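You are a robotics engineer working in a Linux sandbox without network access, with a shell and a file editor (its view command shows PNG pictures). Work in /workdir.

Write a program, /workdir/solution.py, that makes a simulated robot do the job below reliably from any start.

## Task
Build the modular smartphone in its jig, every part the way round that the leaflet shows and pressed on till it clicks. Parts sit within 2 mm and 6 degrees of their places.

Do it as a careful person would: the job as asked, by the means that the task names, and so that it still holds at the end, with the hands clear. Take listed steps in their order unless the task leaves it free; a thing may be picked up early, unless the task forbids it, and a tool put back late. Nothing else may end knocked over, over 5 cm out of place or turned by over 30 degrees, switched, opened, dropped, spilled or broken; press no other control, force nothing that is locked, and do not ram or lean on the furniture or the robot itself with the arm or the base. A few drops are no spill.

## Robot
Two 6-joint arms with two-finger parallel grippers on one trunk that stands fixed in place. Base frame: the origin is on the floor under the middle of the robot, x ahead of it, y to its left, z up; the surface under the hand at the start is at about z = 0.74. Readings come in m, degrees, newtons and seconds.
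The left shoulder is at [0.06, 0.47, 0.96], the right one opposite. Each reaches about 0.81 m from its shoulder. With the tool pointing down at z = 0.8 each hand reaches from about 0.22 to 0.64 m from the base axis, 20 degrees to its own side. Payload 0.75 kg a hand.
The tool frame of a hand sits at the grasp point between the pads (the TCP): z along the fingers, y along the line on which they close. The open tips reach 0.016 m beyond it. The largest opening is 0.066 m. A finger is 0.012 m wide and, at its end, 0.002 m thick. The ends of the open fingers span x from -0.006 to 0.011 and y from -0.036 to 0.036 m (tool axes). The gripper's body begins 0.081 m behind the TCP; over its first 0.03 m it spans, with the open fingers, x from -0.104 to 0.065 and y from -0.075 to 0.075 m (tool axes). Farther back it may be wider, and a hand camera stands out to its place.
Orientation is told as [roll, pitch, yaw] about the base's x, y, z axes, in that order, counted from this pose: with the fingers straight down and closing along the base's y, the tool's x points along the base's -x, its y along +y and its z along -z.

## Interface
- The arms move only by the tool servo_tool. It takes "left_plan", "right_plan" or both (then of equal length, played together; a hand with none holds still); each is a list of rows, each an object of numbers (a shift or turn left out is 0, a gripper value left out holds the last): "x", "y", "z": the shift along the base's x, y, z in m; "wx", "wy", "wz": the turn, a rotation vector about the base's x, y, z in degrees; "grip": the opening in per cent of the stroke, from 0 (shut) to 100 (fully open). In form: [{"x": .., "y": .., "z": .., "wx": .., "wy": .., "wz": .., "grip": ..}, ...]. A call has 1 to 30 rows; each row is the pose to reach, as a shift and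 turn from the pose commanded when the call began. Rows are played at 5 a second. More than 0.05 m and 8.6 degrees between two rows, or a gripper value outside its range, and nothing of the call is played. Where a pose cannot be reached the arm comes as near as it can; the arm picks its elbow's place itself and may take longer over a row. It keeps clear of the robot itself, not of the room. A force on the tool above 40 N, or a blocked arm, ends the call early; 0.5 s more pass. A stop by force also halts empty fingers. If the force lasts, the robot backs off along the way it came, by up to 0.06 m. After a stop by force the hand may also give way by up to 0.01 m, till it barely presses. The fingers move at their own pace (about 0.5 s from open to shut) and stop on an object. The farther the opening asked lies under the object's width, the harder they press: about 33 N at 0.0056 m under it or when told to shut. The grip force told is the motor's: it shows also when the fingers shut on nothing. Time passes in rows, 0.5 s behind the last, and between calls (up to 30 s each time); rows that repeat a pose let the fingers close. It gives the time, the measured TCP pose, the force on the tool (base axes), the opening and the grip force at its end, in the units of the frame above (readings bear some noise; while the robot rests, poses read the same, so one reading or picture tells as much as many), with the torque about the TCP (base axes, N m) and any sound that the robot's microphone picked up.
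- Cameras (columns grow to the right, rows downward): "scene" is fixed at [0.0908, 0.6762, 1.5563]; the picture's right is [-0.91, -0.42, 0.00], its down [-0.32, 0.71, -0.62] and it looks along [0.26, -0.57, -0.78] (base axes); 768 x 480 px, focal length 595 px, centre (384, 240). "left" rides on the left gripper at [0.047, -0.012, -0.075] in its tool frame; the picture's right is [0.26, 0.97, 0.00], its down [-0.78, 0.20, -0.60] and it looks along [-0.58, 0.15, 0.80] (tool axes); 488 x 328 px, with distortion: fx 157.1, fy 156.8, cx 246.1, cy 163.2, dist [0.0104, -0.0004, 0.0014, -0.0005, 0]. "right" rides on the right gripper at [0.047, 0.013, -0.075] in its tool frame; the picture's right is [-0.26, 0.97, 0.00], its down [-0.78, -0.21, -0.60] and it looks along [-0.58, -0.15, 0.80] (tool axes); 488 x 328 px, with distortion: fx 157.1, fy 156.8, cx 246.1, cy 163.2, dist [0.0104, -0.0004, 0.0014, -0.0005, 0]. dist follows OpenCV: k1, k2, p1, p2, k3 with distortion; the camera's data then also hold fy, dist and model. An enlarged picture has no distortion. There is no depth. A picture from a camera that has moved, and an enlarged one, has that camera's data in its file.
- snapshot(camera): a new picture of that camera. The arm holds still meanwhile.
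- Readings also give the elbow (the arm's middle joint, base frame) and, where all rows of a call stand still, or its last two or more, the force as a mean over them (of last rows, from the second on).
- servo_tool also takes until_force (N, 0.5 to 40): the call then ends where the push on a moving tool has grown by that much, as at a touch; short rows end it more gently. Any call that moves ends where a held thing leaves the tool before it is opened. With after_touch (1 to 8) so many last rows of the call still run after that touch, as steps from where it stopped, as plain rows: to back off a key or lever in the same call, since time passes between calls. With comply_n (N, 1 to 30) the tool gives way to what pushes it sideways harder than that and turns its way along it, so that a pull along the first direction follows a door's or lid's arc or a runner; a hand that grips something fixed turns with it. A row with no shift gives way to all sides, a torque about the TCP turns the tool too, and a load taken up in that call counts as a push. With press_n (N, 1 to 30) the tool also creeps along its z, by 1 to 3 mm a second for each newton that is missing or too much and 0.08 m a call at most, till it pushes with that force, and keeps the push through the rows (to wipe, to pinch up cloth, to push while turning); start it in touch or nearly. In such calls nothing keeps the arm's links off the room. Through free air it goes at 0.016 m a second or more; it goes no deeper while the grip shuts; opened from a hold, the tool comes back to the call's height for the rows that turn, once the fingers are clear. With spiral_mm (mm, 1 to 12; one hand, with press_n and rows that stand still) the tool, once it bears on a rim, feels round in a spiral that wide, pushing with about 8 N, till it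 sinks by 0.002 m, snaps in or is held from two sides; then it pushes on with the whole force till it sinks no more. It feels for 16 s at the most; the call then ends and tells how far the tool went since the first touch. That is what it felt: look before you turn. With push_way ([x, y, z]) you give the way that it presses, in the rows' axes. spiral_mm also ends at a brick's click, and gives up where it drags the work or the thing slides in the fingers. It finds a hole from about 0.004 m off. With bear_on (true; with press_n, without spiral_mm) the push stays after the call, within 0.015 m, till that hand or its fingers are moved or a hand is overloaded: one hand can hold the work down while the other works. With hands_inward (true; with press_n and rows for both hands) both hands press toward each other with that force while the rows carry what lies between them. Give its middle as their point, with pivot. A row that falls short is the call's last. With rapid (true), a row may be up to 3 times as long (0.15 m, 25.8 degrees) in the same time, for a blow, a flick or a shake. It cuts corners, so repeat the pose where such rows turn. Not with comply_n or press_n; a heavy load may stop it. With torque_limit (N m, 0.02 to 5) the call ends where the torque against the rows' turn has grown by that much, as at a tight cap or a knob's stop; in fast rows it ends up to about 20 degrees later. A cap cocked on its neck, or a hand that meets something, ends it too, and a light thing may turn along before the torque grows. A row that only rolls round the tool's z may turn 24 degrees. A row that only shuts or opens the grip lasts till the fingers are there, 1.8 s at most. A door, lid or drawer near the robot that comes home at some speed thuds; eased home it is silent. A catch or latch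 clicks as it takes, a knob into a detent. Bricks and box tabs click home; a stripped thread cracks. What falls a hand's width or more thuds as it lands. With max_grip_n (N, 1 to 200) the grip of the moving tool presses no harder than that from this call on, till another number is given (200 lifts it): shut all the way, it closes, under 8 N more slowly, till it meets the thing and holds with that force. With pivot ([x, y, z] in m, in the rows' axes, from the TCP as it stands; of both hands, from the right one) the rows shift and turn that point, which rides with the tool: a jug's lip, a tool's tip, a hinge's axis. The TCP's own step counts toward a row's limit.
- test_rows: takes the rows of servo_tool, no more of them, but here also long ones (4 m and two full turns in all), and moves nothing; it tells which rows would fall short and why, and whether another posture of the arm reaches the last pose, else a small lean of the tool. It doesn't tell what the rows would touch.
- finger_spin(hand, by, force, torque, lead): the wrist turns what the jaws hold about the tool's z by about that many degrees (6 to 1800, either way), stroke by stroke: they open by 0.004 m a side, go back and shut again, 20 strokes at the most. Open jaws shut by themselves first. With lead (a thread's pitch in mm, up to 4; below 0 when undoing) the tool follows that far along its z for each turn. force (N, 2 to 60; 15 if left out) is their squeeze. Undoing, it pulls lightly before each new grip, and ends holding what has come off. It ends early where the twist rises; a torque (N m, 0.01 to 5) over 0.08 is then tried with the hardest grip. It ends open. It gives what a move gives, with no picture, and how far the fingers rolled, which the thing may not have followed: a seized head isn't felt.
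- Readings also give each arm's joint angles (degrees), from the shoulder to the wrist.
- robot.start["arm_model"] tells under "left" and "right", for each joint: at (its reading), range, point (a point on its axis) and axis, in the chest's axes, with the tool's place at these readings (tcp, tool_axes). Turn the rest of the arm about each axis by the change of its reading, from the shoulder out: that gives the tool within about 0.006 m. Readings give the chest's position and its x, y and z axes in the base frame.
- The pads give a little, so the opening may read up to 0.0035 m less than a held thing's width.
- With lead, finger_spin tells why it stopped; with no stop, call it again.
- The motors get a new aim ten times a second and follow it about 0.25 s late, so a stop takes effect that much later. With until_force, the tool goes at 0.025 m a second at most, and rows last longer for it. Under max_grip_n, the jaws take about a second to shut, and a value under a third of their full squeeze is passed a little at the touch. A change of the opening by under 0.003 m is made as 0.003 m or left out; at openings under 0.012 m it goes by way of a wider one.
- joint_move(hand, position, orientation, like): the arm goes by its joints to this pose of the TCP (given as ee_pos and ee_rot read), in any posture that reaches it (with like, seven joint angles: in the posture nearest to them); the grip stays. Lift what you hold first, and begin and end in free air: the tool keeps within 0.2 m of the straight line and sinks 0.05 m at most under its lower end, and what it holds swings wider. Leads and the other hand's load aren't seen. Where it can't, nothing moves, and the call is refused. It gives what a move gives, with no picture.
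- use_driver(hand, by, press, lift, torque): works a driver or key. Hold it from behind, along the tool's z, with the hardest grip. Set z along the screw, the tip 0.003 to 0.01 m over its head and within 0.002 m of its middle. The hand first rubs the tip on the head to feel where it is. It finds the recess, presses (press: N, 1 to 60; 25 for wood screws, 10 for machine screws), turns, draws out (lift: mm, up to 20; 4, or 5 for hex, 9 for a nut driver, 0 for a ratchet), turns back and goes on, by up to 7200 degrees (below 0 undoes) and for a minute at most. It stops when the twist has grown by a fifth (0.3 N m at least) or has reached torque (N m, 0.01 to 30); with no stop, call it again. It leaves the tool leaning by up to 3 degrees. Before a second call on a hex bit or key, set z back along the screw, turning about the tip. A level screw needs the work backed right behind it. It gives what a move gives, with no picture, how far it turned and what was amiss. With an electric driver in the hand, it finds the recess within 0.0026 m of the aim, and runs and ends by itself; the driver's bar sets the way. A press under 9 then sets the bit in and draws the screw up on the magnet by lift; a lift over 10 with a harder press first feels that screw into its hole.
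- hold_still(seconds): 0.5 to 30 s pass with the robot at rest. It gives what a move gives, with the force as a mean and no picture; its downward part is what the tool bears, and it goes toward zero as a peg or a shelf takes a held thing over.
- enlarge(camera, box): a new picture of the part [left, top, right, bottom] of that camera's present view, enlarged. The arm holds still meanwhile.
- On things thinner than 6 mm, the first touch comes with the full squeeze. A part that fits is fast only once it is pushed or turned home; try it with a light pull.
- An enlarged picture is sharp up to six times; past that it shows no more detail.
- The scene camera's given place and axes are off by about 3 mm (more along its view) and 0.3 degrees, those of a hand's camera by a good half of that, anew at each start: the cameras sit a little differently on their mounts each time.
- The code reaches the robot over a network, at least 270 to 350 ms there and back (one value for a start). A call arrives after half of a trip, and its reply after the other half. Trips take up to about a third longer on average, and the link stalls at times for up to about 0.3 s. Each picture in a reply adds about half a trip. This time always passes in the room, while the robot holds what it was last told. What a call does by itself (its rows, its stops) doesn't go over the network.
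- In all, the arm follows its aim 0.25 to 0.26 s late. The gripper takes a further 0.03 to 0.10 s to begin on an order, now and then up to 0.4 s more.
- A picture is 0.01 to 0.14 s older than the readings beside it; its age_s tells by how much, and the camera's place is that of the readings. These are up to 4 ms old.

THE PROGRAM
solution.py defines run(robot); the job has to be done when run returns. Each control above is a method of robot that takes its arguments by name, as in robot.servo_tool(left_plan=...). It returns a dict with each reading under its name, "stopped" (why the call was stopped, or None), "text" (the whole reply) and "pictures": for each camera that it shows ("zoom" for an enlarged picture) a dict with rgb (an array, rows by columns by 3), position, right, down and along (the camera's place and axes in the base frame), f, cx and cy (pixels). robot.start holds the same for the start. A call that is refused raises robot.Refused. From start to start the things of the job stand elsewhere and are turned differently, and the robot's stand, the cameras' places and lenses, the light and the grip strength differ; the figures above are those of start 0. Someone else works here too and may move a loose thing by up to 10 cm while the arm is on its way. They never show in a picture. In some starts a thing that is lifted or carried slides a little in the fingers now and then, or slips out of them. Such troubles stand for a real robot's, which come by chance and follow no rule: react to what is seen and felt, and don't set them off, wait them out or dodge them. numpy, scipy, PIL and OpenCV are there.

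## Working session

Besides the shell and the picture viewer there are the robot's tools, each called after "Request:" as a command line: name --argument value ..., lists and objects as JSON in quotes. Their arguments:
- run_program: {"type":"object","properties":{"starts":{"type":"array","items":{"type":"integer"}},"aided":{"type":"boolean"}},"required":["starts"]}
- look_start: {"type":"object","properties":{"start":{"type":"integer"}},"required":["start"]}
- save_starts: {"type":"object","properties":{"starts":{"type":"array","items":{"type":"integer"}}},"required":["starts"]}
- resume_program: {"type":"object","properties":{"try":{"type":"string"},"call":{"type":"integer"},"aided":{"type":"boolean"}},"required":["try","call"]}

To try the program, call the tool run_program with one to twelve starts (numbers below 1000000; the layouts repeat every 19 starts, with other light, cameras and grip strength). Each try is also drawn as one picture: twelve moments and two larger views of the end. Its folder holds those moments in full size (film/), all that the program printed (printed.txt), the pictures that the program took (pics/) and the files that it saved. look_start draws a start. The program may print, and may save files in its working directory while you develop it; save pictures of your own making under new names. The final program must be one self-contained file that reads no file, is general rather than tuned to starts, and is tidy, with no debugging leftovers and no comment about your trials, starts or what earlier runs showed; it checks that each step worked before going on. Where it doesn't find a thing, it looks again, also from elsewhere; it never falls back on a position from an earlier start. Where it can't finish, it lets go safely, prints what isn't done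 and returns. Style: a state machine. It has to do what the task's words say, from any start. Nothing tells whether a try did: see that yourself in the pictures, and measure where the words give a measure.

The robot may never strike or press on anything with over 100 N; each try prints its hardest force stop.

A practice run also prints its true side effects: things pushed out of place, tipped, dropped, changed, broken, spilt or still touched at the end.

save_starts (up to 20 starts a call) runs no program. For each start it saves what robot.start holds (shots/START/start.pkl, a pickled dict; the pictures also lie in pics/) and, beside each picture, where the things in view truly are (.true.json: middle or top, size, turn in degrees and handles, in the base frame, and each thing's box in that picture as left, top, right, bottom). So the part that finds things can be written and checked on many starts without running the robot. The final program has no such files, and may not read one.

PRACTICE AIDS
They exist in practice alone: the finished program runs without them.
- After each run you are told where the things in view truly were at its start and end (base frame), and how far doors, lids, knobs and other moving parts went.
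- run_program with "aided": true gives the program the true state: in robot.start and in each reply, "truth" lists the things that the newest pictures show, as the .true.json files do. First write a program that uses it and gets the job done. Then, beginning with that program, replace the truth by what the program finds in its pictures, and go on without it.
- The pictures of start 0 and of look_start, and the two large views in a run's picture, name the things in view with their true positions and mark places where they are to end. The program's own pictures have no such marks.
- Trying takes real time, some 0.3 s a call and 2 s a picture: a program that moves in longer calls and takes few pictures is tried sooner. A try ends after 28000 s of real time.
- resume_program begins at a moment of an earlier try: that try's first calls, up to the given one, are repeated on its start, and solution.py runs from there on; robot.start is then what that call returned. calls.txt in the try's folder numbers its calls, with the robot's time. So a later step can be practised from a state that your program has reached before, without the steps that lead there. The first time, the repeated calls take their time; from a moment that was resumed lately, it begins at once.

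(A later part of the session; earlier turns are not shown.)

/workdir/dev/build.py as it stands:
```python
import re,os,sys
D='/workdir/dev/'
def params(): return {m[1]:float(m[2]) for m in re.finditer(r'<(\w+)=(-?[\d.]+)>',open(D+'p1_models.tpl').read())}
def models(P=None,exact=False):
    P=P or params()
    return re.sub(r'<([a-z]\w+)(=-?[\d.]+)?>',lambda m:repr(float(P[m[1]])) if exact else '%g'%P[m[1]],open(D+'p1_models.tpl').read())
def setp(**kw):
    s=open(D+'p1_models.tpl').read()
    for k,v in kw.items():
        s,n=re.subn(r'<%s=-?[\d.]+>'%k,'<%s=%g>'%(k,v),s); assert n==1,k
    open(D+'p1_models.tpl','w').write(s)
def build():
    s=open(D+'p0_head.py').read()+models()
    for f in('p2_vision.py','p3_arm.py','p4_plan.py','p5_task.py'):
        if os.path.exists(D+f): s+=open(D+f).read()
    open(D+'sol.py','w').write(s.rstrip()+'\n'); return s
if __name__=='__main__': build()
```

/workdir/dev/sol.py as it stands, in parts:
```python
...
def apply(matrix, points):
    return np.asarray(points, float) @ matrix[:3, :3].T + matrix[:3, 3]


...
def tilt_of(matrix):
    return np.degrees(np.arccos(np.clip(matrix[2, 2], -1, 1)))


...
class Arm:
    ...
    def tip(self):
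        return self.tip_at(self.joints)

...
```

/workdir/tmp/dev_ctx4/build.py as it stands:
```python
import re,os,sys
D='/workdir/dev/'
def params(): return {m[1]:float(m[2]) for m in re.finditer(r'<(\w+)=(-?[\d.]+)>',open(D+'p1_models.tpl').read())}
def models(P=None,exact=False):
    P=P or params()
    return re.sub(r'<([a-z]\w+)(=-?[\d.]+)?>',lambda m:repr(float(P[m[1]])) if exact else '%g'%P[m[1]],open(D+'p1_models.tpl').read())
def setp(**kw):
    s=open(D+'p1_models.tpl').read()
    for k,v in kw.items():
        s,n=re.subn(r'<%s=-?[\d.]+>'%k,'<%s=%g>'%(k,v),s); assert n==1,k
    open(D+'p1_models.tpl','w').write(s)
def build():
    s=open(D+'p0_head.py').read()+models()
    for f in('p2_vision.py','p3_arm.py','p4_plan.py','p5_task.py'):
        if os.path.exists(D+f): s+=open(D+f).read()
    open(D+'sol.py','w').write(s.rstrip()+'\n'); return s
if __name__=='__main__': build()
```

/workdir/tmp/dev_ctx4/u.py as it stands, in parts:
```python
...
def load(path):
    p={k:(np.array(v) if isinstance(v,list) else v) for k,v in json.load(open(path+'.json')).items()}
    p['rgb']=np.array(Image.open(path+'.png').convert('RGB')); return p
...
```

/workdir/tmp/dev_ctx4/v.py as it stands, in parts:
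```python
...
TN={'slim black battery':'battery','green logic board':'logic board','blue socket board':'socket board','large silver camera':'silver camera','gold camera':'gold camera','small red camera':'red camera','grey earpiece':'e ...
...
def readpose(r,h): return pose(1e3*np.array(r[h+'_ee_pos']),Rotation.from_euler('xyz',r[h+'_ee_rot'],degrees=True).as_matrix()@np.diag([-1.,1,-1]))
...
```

Request:
run_program --starts '[8,18,14,12]' --aided true

```text
start 8: the program ran to its end; ended at 2710 s after 1250 calls; force stops 2, the hardest at 63 N; side effects: none; picture: runs/025_start8/film.png
truly, at the start (base frame, m): slim black battery middle [0.577, -0.361, 0.743], turned 75.0 degrees; green logic board middle [0.583, 0.229, 0.754], turned -86.0 degrees; blue socket board middle [0.449, 0.214, 0.755], turned -86.0 degrees; large silver camera middle [0.465, -0.112, 0.755], turned -93.0 degrees; gold camera middle [0.514, 0.284, 0.755], turned -86.0 degrees; grey earpiece middle [0.513, 0.224, 0.754], turned -86.0 degrees; black speaker box middle [0.539, -0.231, 0.755], turned -93.0 degrees; white card reader middle [0.509, 0.344, 0.754], turned -86.0 degrees; purple headphone module middle [0.464, -0.232, 0.755], turned -93.0 degrees; copper vibration module middle [0.584, 0.289, 0.754], turned -86.0 degrees; chip shield middle [0.579, 0.349, 0.754], turned -86.0 degrees; amber flex strip middle [0.399, -0.169, 0.755], turned -93.0 degrees; orange back shell middle [0.376, 0.034, 0.751], turned -111.0 degrees; black lens bezel middle [0.441, 0.313, 0.754], turned -86.0 degrees; module board middle [0.477, -0.173, 0.746], turned -93.0 degrees; smartphone frame middle [0.523, 0.04, 0.757], turned -90.0 degrees
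truly, at the end (base frame, m): slim black battery middle [0.523, 0.04, 0.761], turned -90.0 degrees; green logic board middle [0.513, 0.085, 0.76], turned -90.0 degrees; blue socket board middle [0.449, 0.214, 0.755], turned -86.0 degrees; large silver camera middle [0.545, 0.102, 0.762], turned -90.0 degrees; gold camera middle [0.545, 0.082, 0.761], turned -90.0 degrees; grey earpiece middle [0.522, 0.106, 0.761], turned -92.0 degrees; black speaker box middle [0.54, -0.23, 0.755], turned -93.0 degrees; purple headphone module middle [0.464, -0.232, 0.755], turned -93.0 degrees; copper vibration module middle [0.375, -0.08, 0.747], turned -33.0 degrees; chip shield middle [0.506, 0.085, 0.763], turned -90.0 degrees; amber flex strip middle [0.399, -0.168, 0.755], turned -93.0 degrees; orange back shell middle [0.376, 0.034, 0.751], turned -111.0 degrees; small blue plug middle [0.368, -0.62, 0.744], turned 0.0 degrees; large yellow plug middle [0.418, -0.621, 0.744], turned 0.0 degrees; small red plug middle [0.468, -0.62, 0.744], turned 0.0 degrees; large green plug middle [0.518, -0.621, 0.744], turned 0.0 degrees
battery: clicked into its seat
logic board: clicked into its seat
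silver camera: no click
silver camera: clicked into its seat
gold camera: no click
gold camera: no click
gold camera: no click
gold camera: no click
gold camera: no click
gold camera: no click
gold camera: clicked into its seat
earpiece: clicked into its seat
red camera: clicked into its seat
chip shield: clicked into its seat
vibration module: no click
vibration module: the part doesn't come down in its place
vibration module: the hand doesn't come to its place
vibration module: stopped in row 6 (right hand): the force on the tool passed its limit at 63 N (the readings are from after the stop); the commanded pose is now the measured one
vibration module: stopped in row 6 (right hand): the force on the tool passed its limit at 40 N (the readings are from after the stop); the commanded pose is now the measured one
vibration module: the hand doesn't come to its place
vibration module: the fingers didn't close on the part
vibration module: the part doesn't come down in its place
vibration module: the hand doesn't come to its place
Not done: vibration module, headphone module, socket board, card reader, speaker, flex strip, back shell, lens bezel

start 18: the program ran to its end; ended at 1606 s after 828 calls; force stops 0; side effects: none; picture: runs/025_start18/film.png
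truly, at the start (base frame, m): slim black battery middle [0.551, -0.051, 0.743], turned -120.0 degrees; green logic board middle [0.381, 0.415, 0.754], turned -89.0 degrees; blue socket board middle [0.246, 0.407, 0.755], turned -89.0 degrees; large silver camera middle [0.313, 0.058, 0.755], turned -85.0 degrees; gold camera middle [0.314, 0.473, 0.755], turned -89.0 degrees; small red camera middle [0.318, -0.002, 0.755], turned -85.0 degrees; grey earpiece middle [0.311, 0.413, 0.754], turned -89.0 degrees; black speaker box middle [0.402, -0.05, 0.755], turned -85.0 degrees; white card reader middle [0.313, 0.533, 0.754], turned -89.0 degrees; purple headphone module middle [0.328, -0.061, 0.755], turned -85.0 degrees; copper vibration module middle [0.384, 0.475, 0.754], turned -89.0 degrees; chip shield middle [0.383, 0.535, 0.754], turned -89.0 degrees; amber flex strip middle [0.255, -0.007, 0.755], turned -85.0 degrees; orange back shell middle [0.224, 0.236, 0.751], turned 76.0 degrees; black lens bezel middle [0.243, 0.506, 0.754], turned -89.0 degrees; module board middle [0.333, -0.001, 0.746], turned -85.0 degrees
truly, at the end (base frame, m): slim black battery middle [0.373, 0.24, 0.761], turned -90.0 degrees; green logic board middle [0.363, 0.285, 0.76], turned -90.0 degrees; blue socket board middle [0.373, 0.177, 0.761], turned -89.0 degrees; large silver camera middle [0.395, 0.302, 0.762], turned -91.0 degrees; gold camera middle [0.395, 0.282, 0.761], turned -90.0 degrees; small red camera middle [0.35, 0.306, 0.761], turned -90.0 degrees; grey earpiece middle [0.372, 0.307, 0.761], turned -91.0 degrees; black speaker box middle [0.356, 0.198, 0.761], turned -90.0 degrees; white card reader middle [0.393, 0.198, 0.76], turned -90.0 degrees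; purple headphone module middle [0.397, 0.178, 0.761], turned -90.0 degrees; copper vibration module middle [0.349, 0.177, 0.76], turned -90.0 degrees; chip shield middle [0.356, 0.285, 0.763], turned -90.0 degrees; amber flex strip middle [0.377, 0.231, 0.764], turned -90.0 degrees; orange back shell middle [0.224, 0.236, 0.751], turned 76.0 degrees; black lens bezel middle [0.243, 0.506, 0.754], turned -89.0 degrees; large yellow plug middle [0.268, -0.421, 0.744], turned 0.0 degrees
battery: clicked into its seat
logic board: clicked into its seat
silver camera: clicked into its seat
gold camera: clicked into its seat
earpiece: clicked into its seat
red camera: clicked into its seat
chip shield: clicked into its seat
vibration module: clicked into its seat
headphone module: clicked into its seat
socket board: clicked into its seat
card reader: clicked into its seat
speaker: clicked into its seat
flex strip: clicked into its seat
back shell: the hand doesn't come to its place
back shell: stopped in row 4 (left hand): the arm was blocked (hand on the robot's body); the commanded pose is now the measured one
back shell: the hand doesn't come to its place
back shell: the hand doesn't come to its place
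back shell: the hand doesn't come to its place
back shell: the hand doesn't come to its place
back shell: the hand doesn't come to its place
back shell: the hand doesn't come to its place
back shell: the hand doesn't come to its place
Not done: back shell, lens bezel

start 14: the program ran to its end; ended at 2001 s after 960 calls; force stops 0; side effects: none; picture: runs/025_start14/film.png
truly, at the start (base frame, m): slim black battery middle [0.5, -0.155, 0.753], turned 58.0 degrees; green logic board middle [0.517, 0.243, 0.754], turned -102.0 degrees; blue socket board middle [0.384, 0.266, 0.755], turned -102.0 degrees; large silver camera middle [0.384, -0.125, 0.755], turned -83.0 degrees; gold camera middle [0.466, 0.314, 0.755], turned -102.0 degrees; small red camera middle [0.391, -0.185, 0.755], turned -83.0 degrees; grey earpiece middle [0.449, 0.257, 0.754], turned -102.0 degrees; black speaker box middle [0.477, -0.23, 0.755], turned -83.0 degrees; white card reader middle [0.478, 0.373, 0.754], turned -102.0 degrees; purple headphone module middle [0.403, -0.244, 0.755], turned -83.0 degrees; copper vibration module middle [0.534, 0.3, 0.754], turned -102.0 degrees; chip shield middle [0.547, 0.359, 0.754], turned -102.0 degrees; amber flex strip middle [0.328, -0.192, 0.755], turned -83.0 degrees; orange back shell middle [0.346, 0.061, 0.751], turned -99.0 degrees; black lens bezel middle [0.404, 0.363, 0.754], turned -102.0 degrees; smartphone frame middle [0.473, 0.09, 0.757], turned -90.0 degrees
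truly, at the end (base frame, m): slim black battery middle [0.473, 0.09, 0.761], turned -90.0 degrees; green logic board middle [0.463, 0.135, 0.76], turned -90.0 degrees; blue socket board middle [0.473, 0.027, 0.761], turned -89.0 degrees; large silver camera middle [0.495, 0.152, 0.762], turned -90.0 degrees; small red camera middle [0.45, 0.156, 0.761], turned -91.0 degrees; grey earpiece middle [0.472, 0.156, 0.761], turned -90.0 degrees; black speaker box middle [0.456, 0.048, 0.761], turned -90.0 degrees; purple headphone module middle [0.497, 0.027, 0.761], turned -89.0 degrees; chip shield middle [0.456, 0.135, 0.763], turned -91.0 degrees; amber flex strip middle [0.477, 0.08, 0.764], turned -90.0 degrees; orange back shell middle [0.473, 0.09, 0.769], turned -90.0 degrees; black lens bezel middle [0.495, 0.142, 0.771], turned -90.0 degrees; small blue plug middle [0.318, -0.57, 0.744], turned 0.0 degrees; large yellow plug middle [0.368, -0.571, 0.744], turned 0.0 degrees; small red plug middle [0.418, -0.57, 0.744], turned 0.0 degrees; module board middle [0.466, 0.314, 0.746], turned -102.0 degrees
battery: clicked into its seat
logic board: clicked into its seat
silver camera: clicked into its seat
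gold camera: clicked into its seat
earpiece: clicked into its seat
red camera: clicked into its seat
chip shield: clicked into its seat
vibration module: clicked into its seat
headphone module: the part doesn't come down in its place
headphone module: clicked into its seat
socket board: no click
socket board: the hand doesn't come to its place
socket board: the hand doesn't come to its place
socket board: the hand doesn't come to its place
socket board: clicked into its seat
card reader: clicked into its seat
speaker: clicked into its seat
flex strip: clicked into its seat
back shell: the part doesn't come down in its place
back shell: clicked into its seat
lens bezel: clicked into its seat
The phone is built.

start 12: the program ran to its end; ended at 1493 s after 730 calls; force stops 0; side effects: none; picture: runs/025_start12/film.png
truly, at the start (base frame, m): slim black battery middle [0.605, -0.091, 0.743], turned 28.0 degrees; green logic board middle [0.408, 0.3, 0.754], turned -114.0 degrees; blue socket board middle [0.283, 0.352, 0.755], turned -114.0 degrees; large silver camera middle [0.341, -0.03, 0.755], turned -77.0 degrees; gold camera middle [0.374, 0.381, 0.755], turned -114.0 degrees; small red camera middle [0.355, -0.089, 0.755], turned -77.0 degrees; grey earpiece middle [0.344, 0.329, 0.754], turned -114.0 degrees; black speaker box middle [0.445, -0.124, 0.755], turned -77.0 degrees; white card reader middle [0.398, 0.436, 0.754], turned -114.0 degrees; purple headphone module middle [0.373, -0.146, 0.755], turned -77.0 degrees; copper vibration module middle [0.437, 0.353, 0.754], turned -114.0 degrees; chip shield middle [0.462, 0.407, 0.754], turned -114.0 degrees; amber flex strip middle [0.293, -0.103, 0.755], turned -77.0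 degrees; orange back shell middle [0.287, 0.134, 0.751], turned -95.0 degrees; black lens bezel middle [0.324, 0.442, 0.754], turned -114.0 degrees; module board middle [0.369, -0.085, 0.746], turned -77.0 degrees
truly, at the end (base frame, m): green logic board middle [0.413, 0.185, 0.76], turned -90.0 degrees; blue socket board middle [0.423, 0.077, 0.761], turned -90.0 degrees; large silver camera middle [0.445, 0.202, 0.762], turned -89.0 degrees; gold camera middle [0.445, 0.182, 0.761], turned -90.0 degrees; small red camera middle [0.4, 0.206, 0.761], turned -88.0 degrees; grey earpiece middle [0.422, 0.207, 0.761], turned -89.0 degrees; black speaker box middle [0.406, 0.098, 0.761], turned -90.0 degrees; white card reader middle [0.444, 0.098, 0.76], turned -89.0 degrees; purple headphone module middle [0.447, 0.078, 0.761], turned -90.0 degrees; amber flex strip middle [0.427, 0.131, 0.764], turned -90.0 degrees; orange back shell middle [0.423, 0.14, 0.769], turned -90.0 degrees; black lens bezel middle [0.445, 0.192, 0.771], turned -90.0 degrees; large yellow plug middle [0.318, -0.52, 0.744], turned 0.0 degrees; small blue plug middle [0.268, -0.52, 0.744], turned 0.0 degrees; module board middle [0.374, 0.381, 0.746], turned -114.0 degrees; small red plug middle [0.368, -0.52, 0.744], turned 0.0 degrees
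battery: clicked into its seat
logic board: clicked into its seat
silver camera: clicked into its seat
gold camera: clicked into its seat
earpiece: clicked into its seat
red camera: clicked into its seat
chip shield: clicked into its seat
vibration module: clicked into its seat
headphone module: clicked into its seat
socket board: clicked into its seat
card reader: clicked into its seat
speaker: clicked into its seat
flex strip: clicked into its seat
back shell: clicked into its seat
lens bezel: clicked into its seat
The phone is built.
```

```bash
cd /workdir && ls -la --time-style=full-iso runs/025_*/log.txt runs/025_*/printed.txt; grep -v "fit#" runs/025_start8/log.txt | cut -c1-140 | awk '/plan \[.silver/{f=1} f' | head -130
```

```text
-rw-r--r-- 1 agent agent  71455 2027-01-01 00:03:41.830713174 +0000 runs/025_start12/log.txt
-rw-r--r-- 1 agent agent    543 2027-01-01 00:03:41.830713174 +0000 runs/025_start12/printed.txt
-rw-r--r-- 1 agent agent 103895 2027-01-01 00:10:53.762728961 +0000 runs/025_start14/log.txt
-rw-r--r-- 1 agent agent    823 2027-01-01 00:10:53.762728961 +0000 runs/025_start14/printed.txt
-rw-r--r-- 1 agent agent  81347 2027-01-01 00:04:34.422753060 +0000 runs/025_start18/log.txt
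-rw-r--r-- 1 agent agent    997 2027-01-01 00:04:34.422753060 +0000 runs/025_start18/printed.txt
-rw-r--r-- 1 agent agent 120086 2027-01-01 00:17:46.466744045 +0000 runs/025_start8/log.txt
-rw-r--r-- 1 agent agent   1227 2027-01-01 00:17:46.466744045 +0000 runs/025_start8/printed.txt
== plan ['silver camera'] @121 t=282
   route right tilt 0 width 15.0 cost 3.6 [311.75  32.07 740.  ] from [ 465.56 -111.81  752.  ] yaw -93 tilt 0
== pick ['silver camera'] @121 t=282
    L travel @122 (1) [ 2.59 -1.25  3.85 -0.01 -0.56 -0.09] Fz 2.6 open 35.0
    R travel @123 (1) [-2.41 -4.16 -3.74 -0.68  0.34  0.12] Fz -1.1 open 23.9
    R settle @127 (2) [-0.22  0.23  0.96  0.28  0.22 -0.15] Fz 0.3 open 23.9
    R settle @129 (1) [-0.18 -0.17 -0.46  0.07  0.32 -0.06] Fz -0.3 open 23.9
    R grip @130 (1) [ 465.89 -111.63  753.33] Fz -0.2 open 14.1
== set_down ['silver camera'] @132 t=311
    R travel @133 (1) [ 1.14  0.26 -0.47 -0.15  0.27 -0.17] Fz -0.9 open 14.1
    R settle @135 (1) [-0.37 -1.1  -0.08 -0.    0.38 -0.29] Fz -1.1 open 14.1
    R land @137 (1) [-0.26  0.76  1.53  0.39  0.4  -0.08] Fz -0.4 open 14.1
== release ['silver camera'] @138 t=324
    R grip @139 (1) [312.18  33.03 742.79] Fz -0.2 open 19.0
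== inspect ['silver camera'] @140 t=328
    R travel @141 (1) [ 0.66  2.58  4.    0.59 -0.16  0.  ] Fz 1.2 open 35.0
   in seat [  71.81 -234.15  -17.32   -0.48    0.4    87.35]
== plan ['silver camera'] @142 t=330
   route left tilt 8 width 15.0 cost 0.8 seat from [311.54  32.45 740.68] yaw -3 tilt 1
== pick ['silver camera'] @142 t=330
    R travel @144 (2) [-0.2   1.61  0.3  -0.1  -0.33  0.37] Fz -0.3 open 35.0
    L travel @145 (1) [-2.95  1.97 -2.01  0.88  0.11  0.24] Fz -0.4 open 23.9
    L settle @147 (1) [ 1.03 -0.45  1.11 -0.3   0.1  -0.18] Fz -0.4 open 23.9
    L settle @150 (2) [-0.06 -0.22  0.44 -0.03 -0.18 -0.02] Fz -0.5 open 23.9
    L grip @151 (1) [311.28  31.32 741.68] Fz -0.1 open 14.1
== set_down ['silver camera'] @153 t=359
    L travel @154 (1) [-2.49  1.62 -1.15  0.47  0.33  0.04] Fz -1.4 open 14.1
    L settle @159 (3) [ 0.84 -0.4   1.43 -0.35  0.25 -0.04] Fz -0.3 open 14.1
    L land @162 (1) [ 2.33  0.99  0.98 -0.25 -0.36 -0.2 ] Fz 0.5 open 14.1
    L land @164 (1) [ 0.85 -0.04  0.25 -0.36 -0.06 -0.12] Fz 0.2 open 14.1
    L land @166 (1) [ 0.42 -0.27  0.24 -0.47  0.03 -0.14] Fz 0.5 open 14.1
== release ['silver camera'] @168 t=387
    L grip @169 (1) [546.76 100.49 760.59] Fz 0.5 open 19.0
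== inspect ['silver camera'] @170 t=392
    L travel @171 (1) [-0.11 -0.63 -1.01 -0.2  -0.01  0.07] Fz -1.2 open 35.0
   in seat [ 0.47 -0.17  2.02 -0.04 -0.21 11.99]
== plan ['silver camera'] @173 t=394
   route left tilt 8 width 15.0 cost 1.2 seat from [545.95 102.35 760.02] yaw -78 tilt 0
== pick ['silver camera'] @173 t=394
    L travel @174 (1) [ 0.08 -0.48  4.61  0.02  0.1   0.21] Fz -0.6 open 23.9
    L settle @179 (3) [ 1.58 -0.68  0.65 -0.26 -0.32 -0.21] Fz -0.6 open 23.9
    L settle @183 (3) [ 0.69 -0.82 -0.15 -0.47  0.01  0.28] Fz -0.9 open 23.9
    L grip @184 (1) [546.9  103.13 762.01] Fz 0.1 open 14.1
== set_down ['silver camera'] @186 t=419
    L travel @187 (1) [-1.76  0.73  1.42  0.24  0.17  0.04] Fz -0.3 open 14.1
    L settle @190 (1) [ 0.9  -0.82  0.83  0.24  0.05 -0.33] Fz -0.1 open 14.1
    L land @193 (1) [ 0.76 -0.36 -0.58 -0.73 -0.69 -0.06] Fz 5.1 open 14.1
== release ['silver camera'] @195 t=431
    L grip @196 (1) [547.08 101.71 760.97] Fz 0.5 open 19.0
== inspect ['silver camera'] @197 t=436
    L travel @198 (1) [ 0.61 -0.73 -0.2  -0.1  -0.09 -0.21] Fz 0.4 open 35.0
   in seat [ 0.36  0.18  1.14  0.84 -0.13 -1.24]
== press ['silver camera'] @200 t=438
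    L travel @201 (1) [ 0.81 -0.43 -1.31 -0.21 -0.32 -0.23] Fz -1.3 open 0.0
    L settle @205 (3) [-1.18  0.56 -0.17  0.42  0.58 -0.01] Fz 0.6 open 0.0
    L land @206 (1) [-0.18 -0.72 -0.58  0.23  0.28 -0.15] Fz 1.0 open 0.0
    L press @211 (5) [547.58 100.78 766.1 ] Fz 1.2 open 0.0
   TROUBLE no click
== recover ['silver camera'] @212 t=464
    L grip @213 (1) [547.36 100.26 779.09] Fz 0.0 open 6.1
== find ['silver camera'] @214 t=469
    L travel @216 (2) [ 0.07 -1.02  1.51 -0.03 -0.2  -0.21] Fz 0.0 open 66.1
== plan ['silver camera'] @219 t=478
   route left tilt 8 width 15.0 cost 1.7 seat from [546.23 102.79 759.13] yaw -89 tilt 2
== pick ['silver camera'] @219 t=478
    L travel @221 (2) [ 0.22  3.23 -4.33 -0.04 -0.01  0.32] Fz -0.3 open 23.9
    L settle @225 (2) [ 0.03  0.06 -0.89  0.77  0.43 -0.1 ] Fz -0.7 open 23.9
    L settle @229 (3) [ 0.02 -0.46  0.39  0.09 -0.34 -0.23] Fz -0.5 open 23.9
    L grip @230 (1) [546.33 103.71 762.15] Fz 0.3 open 14.1
== set_down ['silver camera'] @232 t=510
    L travel @233 (1) [ 0.6   2.21 -1.21  0.43  0.24  0.31] Fz -0.7 open 14.1
    L settle @237 (2) [ 0.89 -0.7  -1.27 -0.38 -0.06  0.12] Fz -0.2 open 14.1
    L land @240 (1) [ 1.05 -1.73  5.38 -0.47  0.11 -0.24] Fz 1.0 open 14.1
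    L land @242 (1) [ 1.09 -0.89  0.3  -0.27  0.01 -0.32] Fz 2.5 open 14.1
    L land @244 (1) [ 0.56 -0.76  0.4  -0.18  0.12 -0.3 ] Fz 1.8 open 14.1
    L land @246 (1) [-0.23 -0.32  2.01 -0.08  0.12 -0.18] Fz 0.3 open 14.1
== release ['silver camera'] @248 t=538
    L grip @249 (1) [548.35 101.31 763.1 ] Fz 0.3 open 19.0
== inspect ['silver camera'] @250 t=543
    L travel @251 (1) [-0.53  0.65 -4.69  0.19  0.11 -0.16] Fz -1.6 open 35.0
   in seat [-0.22 -0.04  2.   -0.    0.37  0.39]
== press ['silver camera'] @253 t=545
    L travel @254 (1) [-0.03 -0.8   0.67 -0.09 -0.09  0.09] Fz 0.0 open 0.0
    L settle @256 (1) [ 0.12  0.46  0.89  0.19  0.07 -0.17] Fz -0.1 open 0.0
    L land @257 (1) [-0.93 -0.97  0.87  0.09  0.27 -0.19] Fz 0.3 open 0.0
   !! 259 None ['heard: snap']
    L press @260 (3) [546.27 101.7  764.65] Fz 0.9 open 0.0
== inspect ['silver camera'] @261 t=563
    L travel @262 (1) [ 0.35 -0.85 -0.61 -0.19 -0.2  -0.13] Fz -0.5 open 35.0
   in seat [-0.05  0.07  1.03  0.43  0.26  1.84]
== plan ['silver camera'] @264 t=565
== advance ['silver camera'] @264 t=565
== plan ['gold camera'] @264 t=565
   route left tilt 12 width 12.0 cost 1.3 seat from [516.57 284.35 752.  ] yaw -86 tilt 0
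== pick ['gold camera'] @264 t=565
    L travel @265 (1) [ 0.66 -3.03  2.1   0.13 -0.13 -0.08] Fz -2.1 open 20.9
    L settle @268 (1) [-0.45 -0.3   1.5  -0.23 -0.06 -0.32] Fz -0.6 open 20.9
    L settle @271 (2) [-0.07 -0.27 -0.16 -0.57 -0.26 -0.01] Fz -1.0 open 20.9
    L grip @272 (1) [518.91 284.34 754.61] Fz -0.3 open 11.0
== set_down ['gold camera'] @274 t=584
    L travel @275 (1) [-4.34  1.46 -1.35  0.17  0.51 -0.04] Fz -0.4 open 11.0
    L settle @280 (3) [ 1.75 -1.34  1.51  0.13 -0.43 -0.12] Fz -1.1 open 11.0
    L land @283 (1) [0.52 0.38 0.61 0.89 0.03 0.21] Fz -0.5 open 11.0
== release ['gold camera'] @285 t=602
    L grip @286 (1) [548.3   81.99 762.31] Fz -0.5 open 16.0
== inspect ['gold camera'] @287 t=608
    L travel @288 (1) [-0.07  0.08 -0.59 -0.09 -0.1  -0.02] Fz -1.0 open 35.0
   in seat [0.18 0.38 1.93 0.23 0.65 0.43]
== press ['gold camera'] @290 t=610
    L travel @292 (2) [ 2.43  0.82  2.87 -0.09 -0.5   0.21] Fz 1.1 open 0.0
    L settle @294 (1) [-1.57  0.69 -1.02  0.5   0.61  0.19] Fz -0.4 open 0.0
    L land @295 (1) [-0.81  0.11  0.68  0.3   0.38  0.3 ] Fz 2.0 open 0.0
    L press @301 (6) [546.33  80.5  767.14] Fz -0.5 open 0.0
   TROUBLE no click
== recover ['gold camera'] @302 t=645
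    L grip @303 (1) [545.51  81.   774.95] Fz -1.2 open 6.1
== find ['gold camera'] @304 t=650
    L travel @305 (1) [ 0.45 -0.7   2.27  0.01 -0.18  0.11] Fz -0.1 open 65.7
== plan ['gold camera'] @308 t=655
   route left tilt 12 width 12.0 cost 2.4 seat from [546.56  82.8  759.31] yaw -91 tilt 1
== pick ['gold camera'] @308 t=655
    L travel @310 (2) [ 1.3  -0.8   5.25 -0.64 -0.61 -0.14] Fz 1.1 open 21.3
    L settle @317 (5) [-0.27  0.93 -0.77  0.11 -0.11 -0.02] Fz -0.7 open 21.3
    L settle @319 (1) [-0.46 -0.36  0.4  -0.01  0.07 -0.04] Fz -1.3 open 21.3
    L grip @320 (1) [546.92  82.62 761.28] Fz -0.2 open 11.0
== set_down ['gold camera'] @322 t=689
    L travel @323 (1) [-1.03  0.3   0.12  0.12  0.29 -0.12] Fz 0.6 open 11.0
    L settle @327 (2) [-1.42  1.   -0.26  0.19  0.59 -0.1 ] Fz -0.5 open 11.0
    L land @330 (1) [-0.27 -0.22  0.77 -0.16  0.26  0.08] Fz 0.1 open 11.0
== release ['gold camera'] @332 t=702
```

```bash
cd /workdir && cat > tmp/cl.py <<'E'
# cl.py run first last side [part]: readings per call
import sys; sys.path.insert(0,'dev')
from v import *
d=sorted(glob.glob(f'runs/{sys.argv[1]}*'))[0]; st,log=pickle.load(open(d+'/log.pkl','rb')); a,b=int(sys.argv[2]),int(sys.argv[3]); h={'l':'left','r':'right'}[sys.argv[4]]
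J=pickle.load(open('tmp/layouts.pkl','rb'))[int(d.split('start')[-1])%19]['jig']
for n,name,k,r in log:
    if not a<=n<=b: continue
    s='%d %s'%(n,name[:5])
    if 'time' in r:
        T=readpose(r,h); tip=apply(T,(2.5,0,16))
        s+=' rows %2d tip %s tilt %.1f F %s open %.1f J %s'%(len(k.get(h+'_plan',[])),tip.round(1),180-tilt_of(T),np.array(r[h+'_wrist_force']),1e3*r[h+'_grip_width'],np.array(r[h+'_joint angles'])[[0,1,3,4,5,6]])
        s+=' '+' '.join(l for l in r['text'].split('\n') if l.startswith(('heard','stopped')))[:60]
    for t in r.get('truth') or []:
        if sys.argv[5:] and t['name'] in TN and sys.argv[5] in TN[t['name']]: s+='  | %s %s y%.0f t%s'%((1e3*np.array(t['centre'])).round(),(1e3*np.array(t['foot_top_z'])).round(),t['yaw'],t.get('tilt'))
    print(s)
E
python tmp/cl.py 025_start8 200 212 l silver; python tmp/cl.py 025_start8 253 261 l silver;  python tmp/cl.py 025_start8 290 302 l gold
```

```text
200 enlar  | [546. 101. 763.] [759. 766.] y-91 t0
201 servo rows  5 tip [545.2  97.9 782.2] tilt 9.2 F [ 6.4 -4.8 -1.3] open 0.0 J [  39.2   58.7   44.9   -4.7   68.4 -138.3]   | [546. 101. 763.] [759. 766.] y-91 t0
202 enlar  | [546. 101. 763.] [759. 766.] y-91 t0
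203 servo rows  8 tip [544.   98.4 777.7] tilt 8.1 F [ 0.2 -1.1  0.4] open 0.0 J [  39.2   60.1   42.8   -4.5   70.2 -138.3]   | [546. 101. 763.] [759. 766.] y-91 t0
204 servo rows  6 tip [545.9  97.5 776.6] tilt 8.4 F [ 1.4 -1.9  0. ] open 0.0 J [  39.2   60.4   42.5   -4.6   69.9 -138.3]   | [546. 101. 763.] [759. 766.] y-91 t0
205 servo rows  5 tip [543.7  98.8 774.3] tilt 8.0 F [-4.3  4.6  0.6] open 0.0 J [  39.2   60.4   42.9   -4.6   69.9 -138.3]   | [546. 101. 763.] [759. 766.] y-91 t0
206 servo rows 11 tip [544.7  97.5 767.9] tilt 8.3 F [ 0.5 -2.   1. ] open 0.0 J [  39.2   60.9   43.1   -4.6   68.8 -138.3]   | [546. 101. 763.] [759. 766.] y-90 t1
207 servo rows  6 tip [544.7  96.8 766.5] tilt 8.4 F [ 1.4 -0.9 14.2] open 0.0 J [  39.3   61.2   42.7   -4.7   68.9 -138.3]   | [546. 101. 762.] [758. 767.] y-89 t6
208 servo rows  6 tip [544.8  96.8 766.3] tilt 8.4 F [ 2.6 -2.3 20.9] open 0.0 J [  39.3   61.2   42.8   -4.7   68.8 -138.3]   | [546. 102. 762.] [758. 766.] y-89 t6
209 servo rows  6 tip [544.7  96.8 766.1] tilt 8.4 F [ 1.6 -1.9 27.8] open 0.0 J [  39.3   61.2   42.9   -4.7   68.8 -138.3]   | [545. 102. 762.] [758. 766.] y-89 t5
210 servo rows  6 tip [544.7  96.8 766. ] tilt 8.4 F [ 9.3 -7.7 32.5] open 0.0 J [  39.3   61.2   42.8   -4.7   68.8 -138.2]   | [545. 102. 762.] [758. 766.] y-89 t5
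211 servo rows  5 tip [545.   96.2 768.6] tilt 8.3 F [-4.8  5.5  1.2] open 0.0 J [  39.3   61.1   42.5   -4.6   69.1 -138.2]   | [545. 102. 763.] [759. 766.] y-89 t0
212 servo rows  9 tip [545.8  95.3 780.8] tilt 8.8 F [ 0.5  0.5 -0.5] open 0.0 J [  39.3   59.9   42.6   -4.5   69.7 -138.2]   | [545. 102. 763.] [759. 766.] y-89 t0
253 enlar  | [545. 102. 763.] [759. 766.] y-90 t0
254 servo rows  5 tip [545.2  97.5 784.7] tilt 9.1 F [-1.3  1.7  0. ] open 0.0 J [  39.2   58.7   44.4   -4.6   68.9 -138.2]   | [545. 102. 763.] [759. 766.] y-90 t0
255 enlar  | [545. 102. 763.] [759. 766.] y-90 t0
256 servo rows  9 tip [545.7  97.9 775.2] tilt 8.8 F [-4.7  4.8 -0.1] open 0.0 J [  39.2   59.9   43.9   -4.8   68.6 -138.2]   | [545. 102. 763.] [759. 766.] y-90 t0
257 servo rows 11 tip [544.6  96.4 769.2] tilt 8.7 F [-5.   4.1  0.3] open 0.0 J [  39.3   60.5   43.7   -4.6   68.2 -138.2]   | [545. 102. 763.] [759. 766.] y-90 t0
258 servo rows  6 tip [544.1  96.4 766.7] tilt 8.5 F [-0.6  0.8 11.2] open 0.0 J [  39.3   60.9   43.4   -4.7   68.4 -138.2]   | [545. 102. 762.] [758. 767.] y-90 t6
259 servo rows  6 tip [544.6  96.  766.3] tilt 8.8 F [ 1.3 -0.4 16.5] open 0.0 J [  39.3   60.7   43.9   -4.6   67.8 -138.2] heard: snap  | [545. 102. 762.] [758. 765.] y-90 t1
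260 servo rows  5 tip [544.4  96.3 767. ] tilt 8.8 F [-3.1  4.6  0.9] open 0.0 J [  39.3   60.6   44.1   -4.6   67.7 -138.2]   | [545. 102. 762.] [758. 765.] y-90 t0
261 servo rows  9 tip [544.8  96.2 775.8] tilt 9.1 F [ 7.  -6.3 -1.6] open 0.0 J [  39.3   59.6   44.3   -4.6   68.1 -138.1]   | [545. 102. 762.] [758. 765.] y-90 t0
290 enlar  | [545.  82. 763.] [759. 766.] y-90 t0
291 servo rows 30 tip [541.   80.  790.1] tilt 11.6 F [ 2.3 -2.9 -1.7] open 0.0 J [38.9 57.9 45.   0.  65.6 25.3]   | [545.  82. 763.] [759. 766.] y-90 t0
292 servo rows 27 tip [547.4  78.4 787.6] tilt 13.9 F [ 4.7 -3.4  1.1] open 0.0 J [ 36.9  57.2  47.5   5.9  62.5 156.5]   | [545.  82. 763.] [759. 766.] y-90 t0
293 enlar  | [545.  82. 763.] [759. 766.] y-90 t0
294 servo rows 10 tip [543.9  78.9 772.9] tilt 13.0 F [-4.6  3.3 -0.4] open 0.0 J [ 36.9  58.5  47.6   6.3  62.1 156.3]   | [545.  82. 763.] [759. 766.] y-90 t0
295 servo rows 11 tip [544.6  78.4 768.6] tilt 13.3 F [-3.6  2.   2. ] open 0.0 J [ 36.9  59.   47.7   6.3  61.3 156.3]   | [545.  82. 763.] [759. 766.] y-90 t4
296 servo rows  6 tip [544.4  78.7 767.8] tilt 13.2 F [ 1.5  0.1 11.5] open 0.0 J [ 36.9  59.   47.6   6.4  61.4 156.3]   | [545.  82. 762.] [758. 767.] y-90 t9
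297 servo rows  6 tip [544.6  78.6 767.5] tilt 13.3 F [ 7.8 -4.8 19. ] open 0.0 J [ 36.9  59.1  47.6   6.4  61.3 156.2]   | [545.  82. 762.] [758. 766.] y-90 t7
298 servo rows  6 tip [544.4  78.8 767.3] tilt 13.2 F [ 3.4 -2.6 25.7] open 0.0 J [ 36.9  59.1  47.6   6.5  61.4 156.2]   | [545.  82. 762.] [758. 766.] y-90 t8
299 servo rows  6 tip [544.3  78.7 767.1] tilt 13.2 F [ 3.1 -3.4 29.1] open 0.0 J [ 36.9  59.1  47.6   6.5  61.5 156.2]   | [545.  82. 762.] [758. 766.] y-90 t8
300 servo rows  6 tip [544.3  78.8 767. ] tilt 13.1 F [ 4.4 -3.3 31.8] open 0.0 J [ 36.9  59.2  47.5   6.5  61.6 156.2]   | [545.  82. 762.] [758. 766.] y-90 t8
301 servo rows  5 tip [544.8  77.7 769. ] tilt 13.5 F [ 1.1 -1.3 -0.5] open 0.0 J [ 36.9  59.   47.4   6.7  61.4 156.2]   | [545.  82. 763.] [759. 766.] y-91 t0
302 servo rows  9 tip [544.9  77.9 777. ] tilt 13.7 F [ 5.5 -3.4 -1.5] open 0.0 J [ 36.9  58.1  47.8   6.7  61.8 156.2]   | [545.  82. 763.] [759. 766.] y-91 t0
```

```bash
cd /workdir && grep -v "fit#" runs/025_start8/log.txt | cut -c1-140 | awk '/plan \[.vibr/{f=1} f' | head -120
```

```text
== plan ['vibration module'] @780 t=1666
   route left tilt 0 width 11.0 cost 4.7 [311.75  21.72 740.  ] from [586.7  289.13 752.  ] yaw -86 tilt 0
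== pick ['vibration module'] @780 t=1666
    L travel @781 (1) [-2.73  0.72  0.58  0.01  0.19  0.21] Fz -0.7 open 20.1
    L settle @786 (3) [ 0.69 -0.16  0.34 -0.09 -0.21  0.01] Fz -0.8 open 20.1
    L settle @792 (5) [ 0.33 -0.47 -0.6  -0.15  0.16  0.16] Fz -0.7 open 20.1
    L grip @793 (1) [586.18 289.15 753.14] Fz -0.3 open 9.9
== set_down ['vibration module'] @795 t=1697
    L travel @796 (1) [-1.37  1.46 -0.67  0.29  0.28  0.06] Fz -1.2 open 9.9
    L settle @799 (2) [-0.04 -0.85  0.82 -0.17  0.67  0.37] Fz -1.1 open 9.9
    L land @801 (1) [-1.87 -0.88  0.59  0.05  0.06 -0.3 ] Fz -0.1 open 9.9
== release ['vibration module'] @802 t=1713
    L grip @803 (1) [310.55  20.61 742.4 ] Fz -0.5 open 14.8
== inspect ['vibration module'] @804 t=1718
    L travel @805 (1) [ 0.86 -0.84 -0.78  0.1  -0.11 -0.18] Fz -1.7 open 35.0
   in seat [ -41.44 -189.71  -18.3    -0.39    1.38   87.85]
== plan ['vibration module'] @806 t=1720
   route right tilt 12 width 11.0 cost 1.9 seat from [309.91  20.71 739.7 ] yaw -2 tilt 1
== pick ['vibration module'] @806 t=1720
    L travel @807 (1) [-2.46 -0.47 -1.17 -0.04  0.47 -0.22] Fz -1.4 open 35.0
    R travel @809 (2) [ 0.88  0.28  3.05 -0.07 -0.11  0.34] Fz 0.1 open 19.8
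    R settle @813 (3) [-0.05  0.3  -1.6  -0.41 -0.07  0.14] Fz -1.1 open 19.8
    R settle @819 (5) [ 1.23  1.03  0.19  0.48 -0.21 -0.12] Fz 0.2 open 19.8
    R grip @820 (1) [307.42  21.7  740.28] Fz -0.3 open 9.9
== set_down ['vibration module'] @822 t=1758
    R travel @823 (1) [ 0.04 -0.85 -1.64 -0.3   0.04  0.17] Fz -1.1 open 9.9
    R settle @826 (1) [-0.22 -0.21  0.15  0.2   0.4  -0.28] Fz -0.8 open 9.9
    R land @829 (1) [ 0.53 -0.65 -1.3   0.07  0.13 -0.32] Fz 1.7 open 9.9
== release ['vibration module'] @831 t=1773
    R grip @832 (1) [500.37 -20.83 760.73] Fz 0.4 open 14.8
== inspect ['vibration module'] @833 t=1778
    R travel @834 (1) [ 0.49  0.49 -2.49 -0.    0.09 -0.17] Fz -1.4 open 35.0
   in seat [ 0.33  0.08  0.21 -0.07  0.28 -0.02]
== press ['vibration module'] @836 t=1780
    R travel @838 (2) [ 0.13 -0.65 -0.08 -0.24  0.16 -0.59] Fz -0.8 open 0.0
    R settle @840 (1) [-0.01  0.24  0.83  0.33  0.05  0.24] Fz -0.9 open 0.0
    R land @841 (1) [0.06 0.03 2.64 0.21 0.11 0.52] Fz 1.1 open 0.0
    R press @847 (6) [499.41 -22.77 764.62] Fz 0.7 open 0.0
   TROUBLE no click
== recover ['vibration module'] @848 t=1815
    R grip @849 (1) [500.   -21.29 779.18] Fz 0.1 open 6.1
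== find ['vibration module'] @850 t=1820
    R travel @852 (2) [-2.8  -0.11 -6.49 -0.24  0.07  0.61] Fz -0.8 open 66.1
== plan ['vibration module'] @855 t=1830
   route right tilt 16 width 11.0 cost 3.3 seat from [499.57 -21.91 757.91] yaw -2 tilt 2
== pick ['vibration module'] @855 t=1830
    R travel @856 (1) [ 1.01 -0.63  3.02 -0.3   0.03 -0.09] Fz -1.4 open 20.1
    R settle @859 (1) [ 0.86  1.14  1.55  0.49 -0.14 -0.24] Fz -1.7 open 20.1
    R settle @862 (2) [-0.51 -0.77  0.34 -0.1   0.28 -0.23] Fz 0.1 open 20.1
    R grip @863 (1) [500.36 -20.15 762.39] Fz 0.2 open 9.9
== set_down ['vibration module'] @865 t=1853
    R travel @867 (2) [ 0.99 -0.22 -2.46 -0.03 -0.17  0.01] Fz -1.0 open 9.9
    R settle @872 (3) [ 0.84  1.15  1.74 -0.04 -0.56 -0.01] Fz -0.2 open 9.9
    R land @875 (1) [-0.36 -2.91 -3.29 -0.24  0.04  0.3 ] Fz -2.5 open 10.3
    R land @877 (1) [-0.82 -0.35 -0.9  -0.12  0.44  0.14] Fz 0.4 open 10.3
    R land @879 (1) [-1.22  0.24 -3.79 -0.13  0.24  0.33] Fz -1.1 open 10.3
    R land @881 (1) [ 0.07  0.17 -1.9  -0.05 -0.07  0.46] Fz -0.8 open 10.3
    R land @885 (1) [-0.9   0.08 -2.36 -0.26 -0.01  0.02] Fz -1.6 open 10.3
    R land @887 (1) [-1.87 -0.84 -1.02 -0.65 -0.1   0.1 ] Fz -0.3 open 10.3
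    R land @889 (1) [-0.07  1.68  2.99  0.2  -0.44  0.06] Fz -0.4 open 10.3
    R land @891 (1) [-1.02  0.11 -1.38 -0.08 -0.23  0.07] Fz -0.1 open 10.3
    R land @893 (1) [-0.98  0.2  -2.93 -0.47 -0.31  0.16] Fz -1.4 open 10.3
    R land @895 (1) [-0.97  0.23 -1.39  0.01 -0.34  0.1 ] Fz -0.7 open 10.3
   TROUBLE the part doesn't come down in its place
== recover ['vibration module'] @896 t=1929
== put_aside ['vibration module'] @897 t=1933
== set_down ['vibration module'] @897 t=1933
    R travel @898 (1) [-0.33 -1.98 -1.48 -0.04  0.18  0.05] Fz -1.1 open 9.9
    R settle @901 (1) [ 0.11  0.73  0.93  0.29  0.51 -0.62] Fz -0.6 open 9.9
    R land @904 (1) [-0.36 -1.11 -0.93 -0.06  0.39 -0.03] Fz 0.0 open 9.9
== release ['vibration module'] @906 t=1948
    R grip @907 (1) [375.87 -79.93 749.19] Fz -0.8 open 14.8
== inspect ['vibration module'] @908 t=1954
    R travel @909 (1) [ 1.25  1.02  0.81  0.19 -0.25  0.03] Fz -1.4 open 35.0
   in seat [  58.44 -122.07  -15.11   -0.19   -0.89 -121.98]
== plan ['vibration module'] @911 t=1955
   route right tilt 12 width 11.0 cost 2.2 seat from [376.94 -79.58 742.89] yaw 148 tilt 1
== pick ['vibration module'] @911 t=1955
    R travel @912 (1) [-0.12 -0.43  0.83 -0.04  0.35 -0.14] Fz -0.6 open 20.1
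    R settle @915 (1) [ 0.42  0.32 -0.88  0.02 -0.02  0.17] Fz -0.7 open 20.1
    R settle @933 (17) [ 0.84  1.24  1.64  0.16 -0.16  0.17] Fz 8.8 open 20.1
   TROUBLE the hand doesn't come to its place
== recover ['vibration module'] @933 t=1999
    R grip @934 (1) [378.81 -79.59 748.03] Fz 4.4 open 25.8
== survey ['vibration module'] @935 t=2006
    L travel @936 (1) [-0.02 -0.99 -1.34  0.63 -0.04 -0.22] Fz -2.3 open 35.0
    R travel @937 (1) [-1.86 -2.12 -1.7   0.59  0.17 -0.03] Fz -1.3 open 26.2
    R travel @941 (1) [-0.2  -0.27 -1.17 -0.11 -0.08  0.3 ] Fz 0.0 open 26.2
    L travel @942 (1) [ 1.55  3.11  1.82 -0.42 -0.13  0.22] Fz -0.4 open 66.1
    L travel @944 (1) [ 0.68 -0.08  2.07  0.08 -0.05  0.16] Fz -0.4 open 66.1
    L travel @946 (1) [ 1.02 -2.64  1.2  -0.27 -0.31 -0.04] Fz 0.1 open 66.1
    R travel @947 (1) [ 0.77  0.6  -3.72  0.21  0.04 -0.26] Fz -0.1 open 66.1
    R travel @949 (1) [-1.92 -0.23  2.55 -0.43  0.38  0.22] Fz -1.0 open 66.1
== plan ['vibration module'] @950 t=2059
   route right tilt 12 width 11.0 cost 4.4 seat from [376.63 -80.93 743.  ] yaw 146 tilt 12
== pick ['vibration module'] @950 t=2059
    R travel @952 (2) [ 0.85 -2.53  1.59 -0.21  0.27 -0.46] Fz -0.3 open 20.1
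== plan ['vibration module'] @954 t=2071
   route right tilt 12 width 11.0 cost 2.6 seat from [376.54 -79.46 743.81] yaw 148 tilt 9
== pick ['vibration module'] @954 t=2071
    R travel @955 (1) [ 0.51  0.03  0.7  -0.55 -0.13 -0.1 ] Fz -0.7 open 20.1
    R settle @959 (2) [ 0.64 -0.16  1.66  0.32  0.2   0.07] Fz -0.9 open 20.1
    R settle @968 (8) [ 0.62  0.43  0.89 -0.17 -0.34  0.01] Fz 2.3 open 19.8
    R grip @969 (1) [379.47 -77.34 747.76] Fz 0.9 open 9.9
== set_down ['vibration module'] @971 t=2102
    R travel @973 (2) [-4.14  0.2  -6.23 -0.68  0.14  0.45] Fz -2.0 open 9.9
    R settle @977 (2) [ 1.01  0.79  1.09  0.09 -0.43 -0.25] Fz -0.9 open 9.9
    R land @980 (1) [-2.07 -2.33  0.75 -0.62  0.37 -0.12] Fz -1.4 open 9.9
    R land @982 (1) [-0.01 -0.94 -1.21 -0.41  0.56 -0.16] Fz -0.7 open 9.9
    R land @984 (1) [-0.1  -0.18 -1.6   0.1   0.53 -0.27] Fz -0.5 open 9.9
== release ['vibration module'] @986 t=2134
    R grip @987 (1) [500.73 -21.56 762.75] Fz -0.8 open 14.8
== inspect ['vibration module'] @988 t=2139
    R travel @989 (1) [-0.73 -0.37 -2.09  0.1   0.09 -0.07] Fz -0.8 open 35.0
   in seat [-0.07  0.29  0.27 -0.57 -0.01  1.43]
== press ['vibration module'] @991 t=2141
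    R travel @993 (2) [ 0.78 -2.76 -0.23 -0.02  0.23 -0.66] Fz -1.1 open 0.0
    R settle @997 (3) [-0.35 -0.38 -1.42 -1.4   0.93  0.33] Fz 0.0 open 0.0
    R land @998 (1) [ 0.12  0.18 -0.4  -1.66  1.03  0.59] Fz 2.1 open 0.0
   !! 1001 stopped in row 6 (right hand): the force on the tool passed its limit at 63 N (the readings are from after the stop); the command
```

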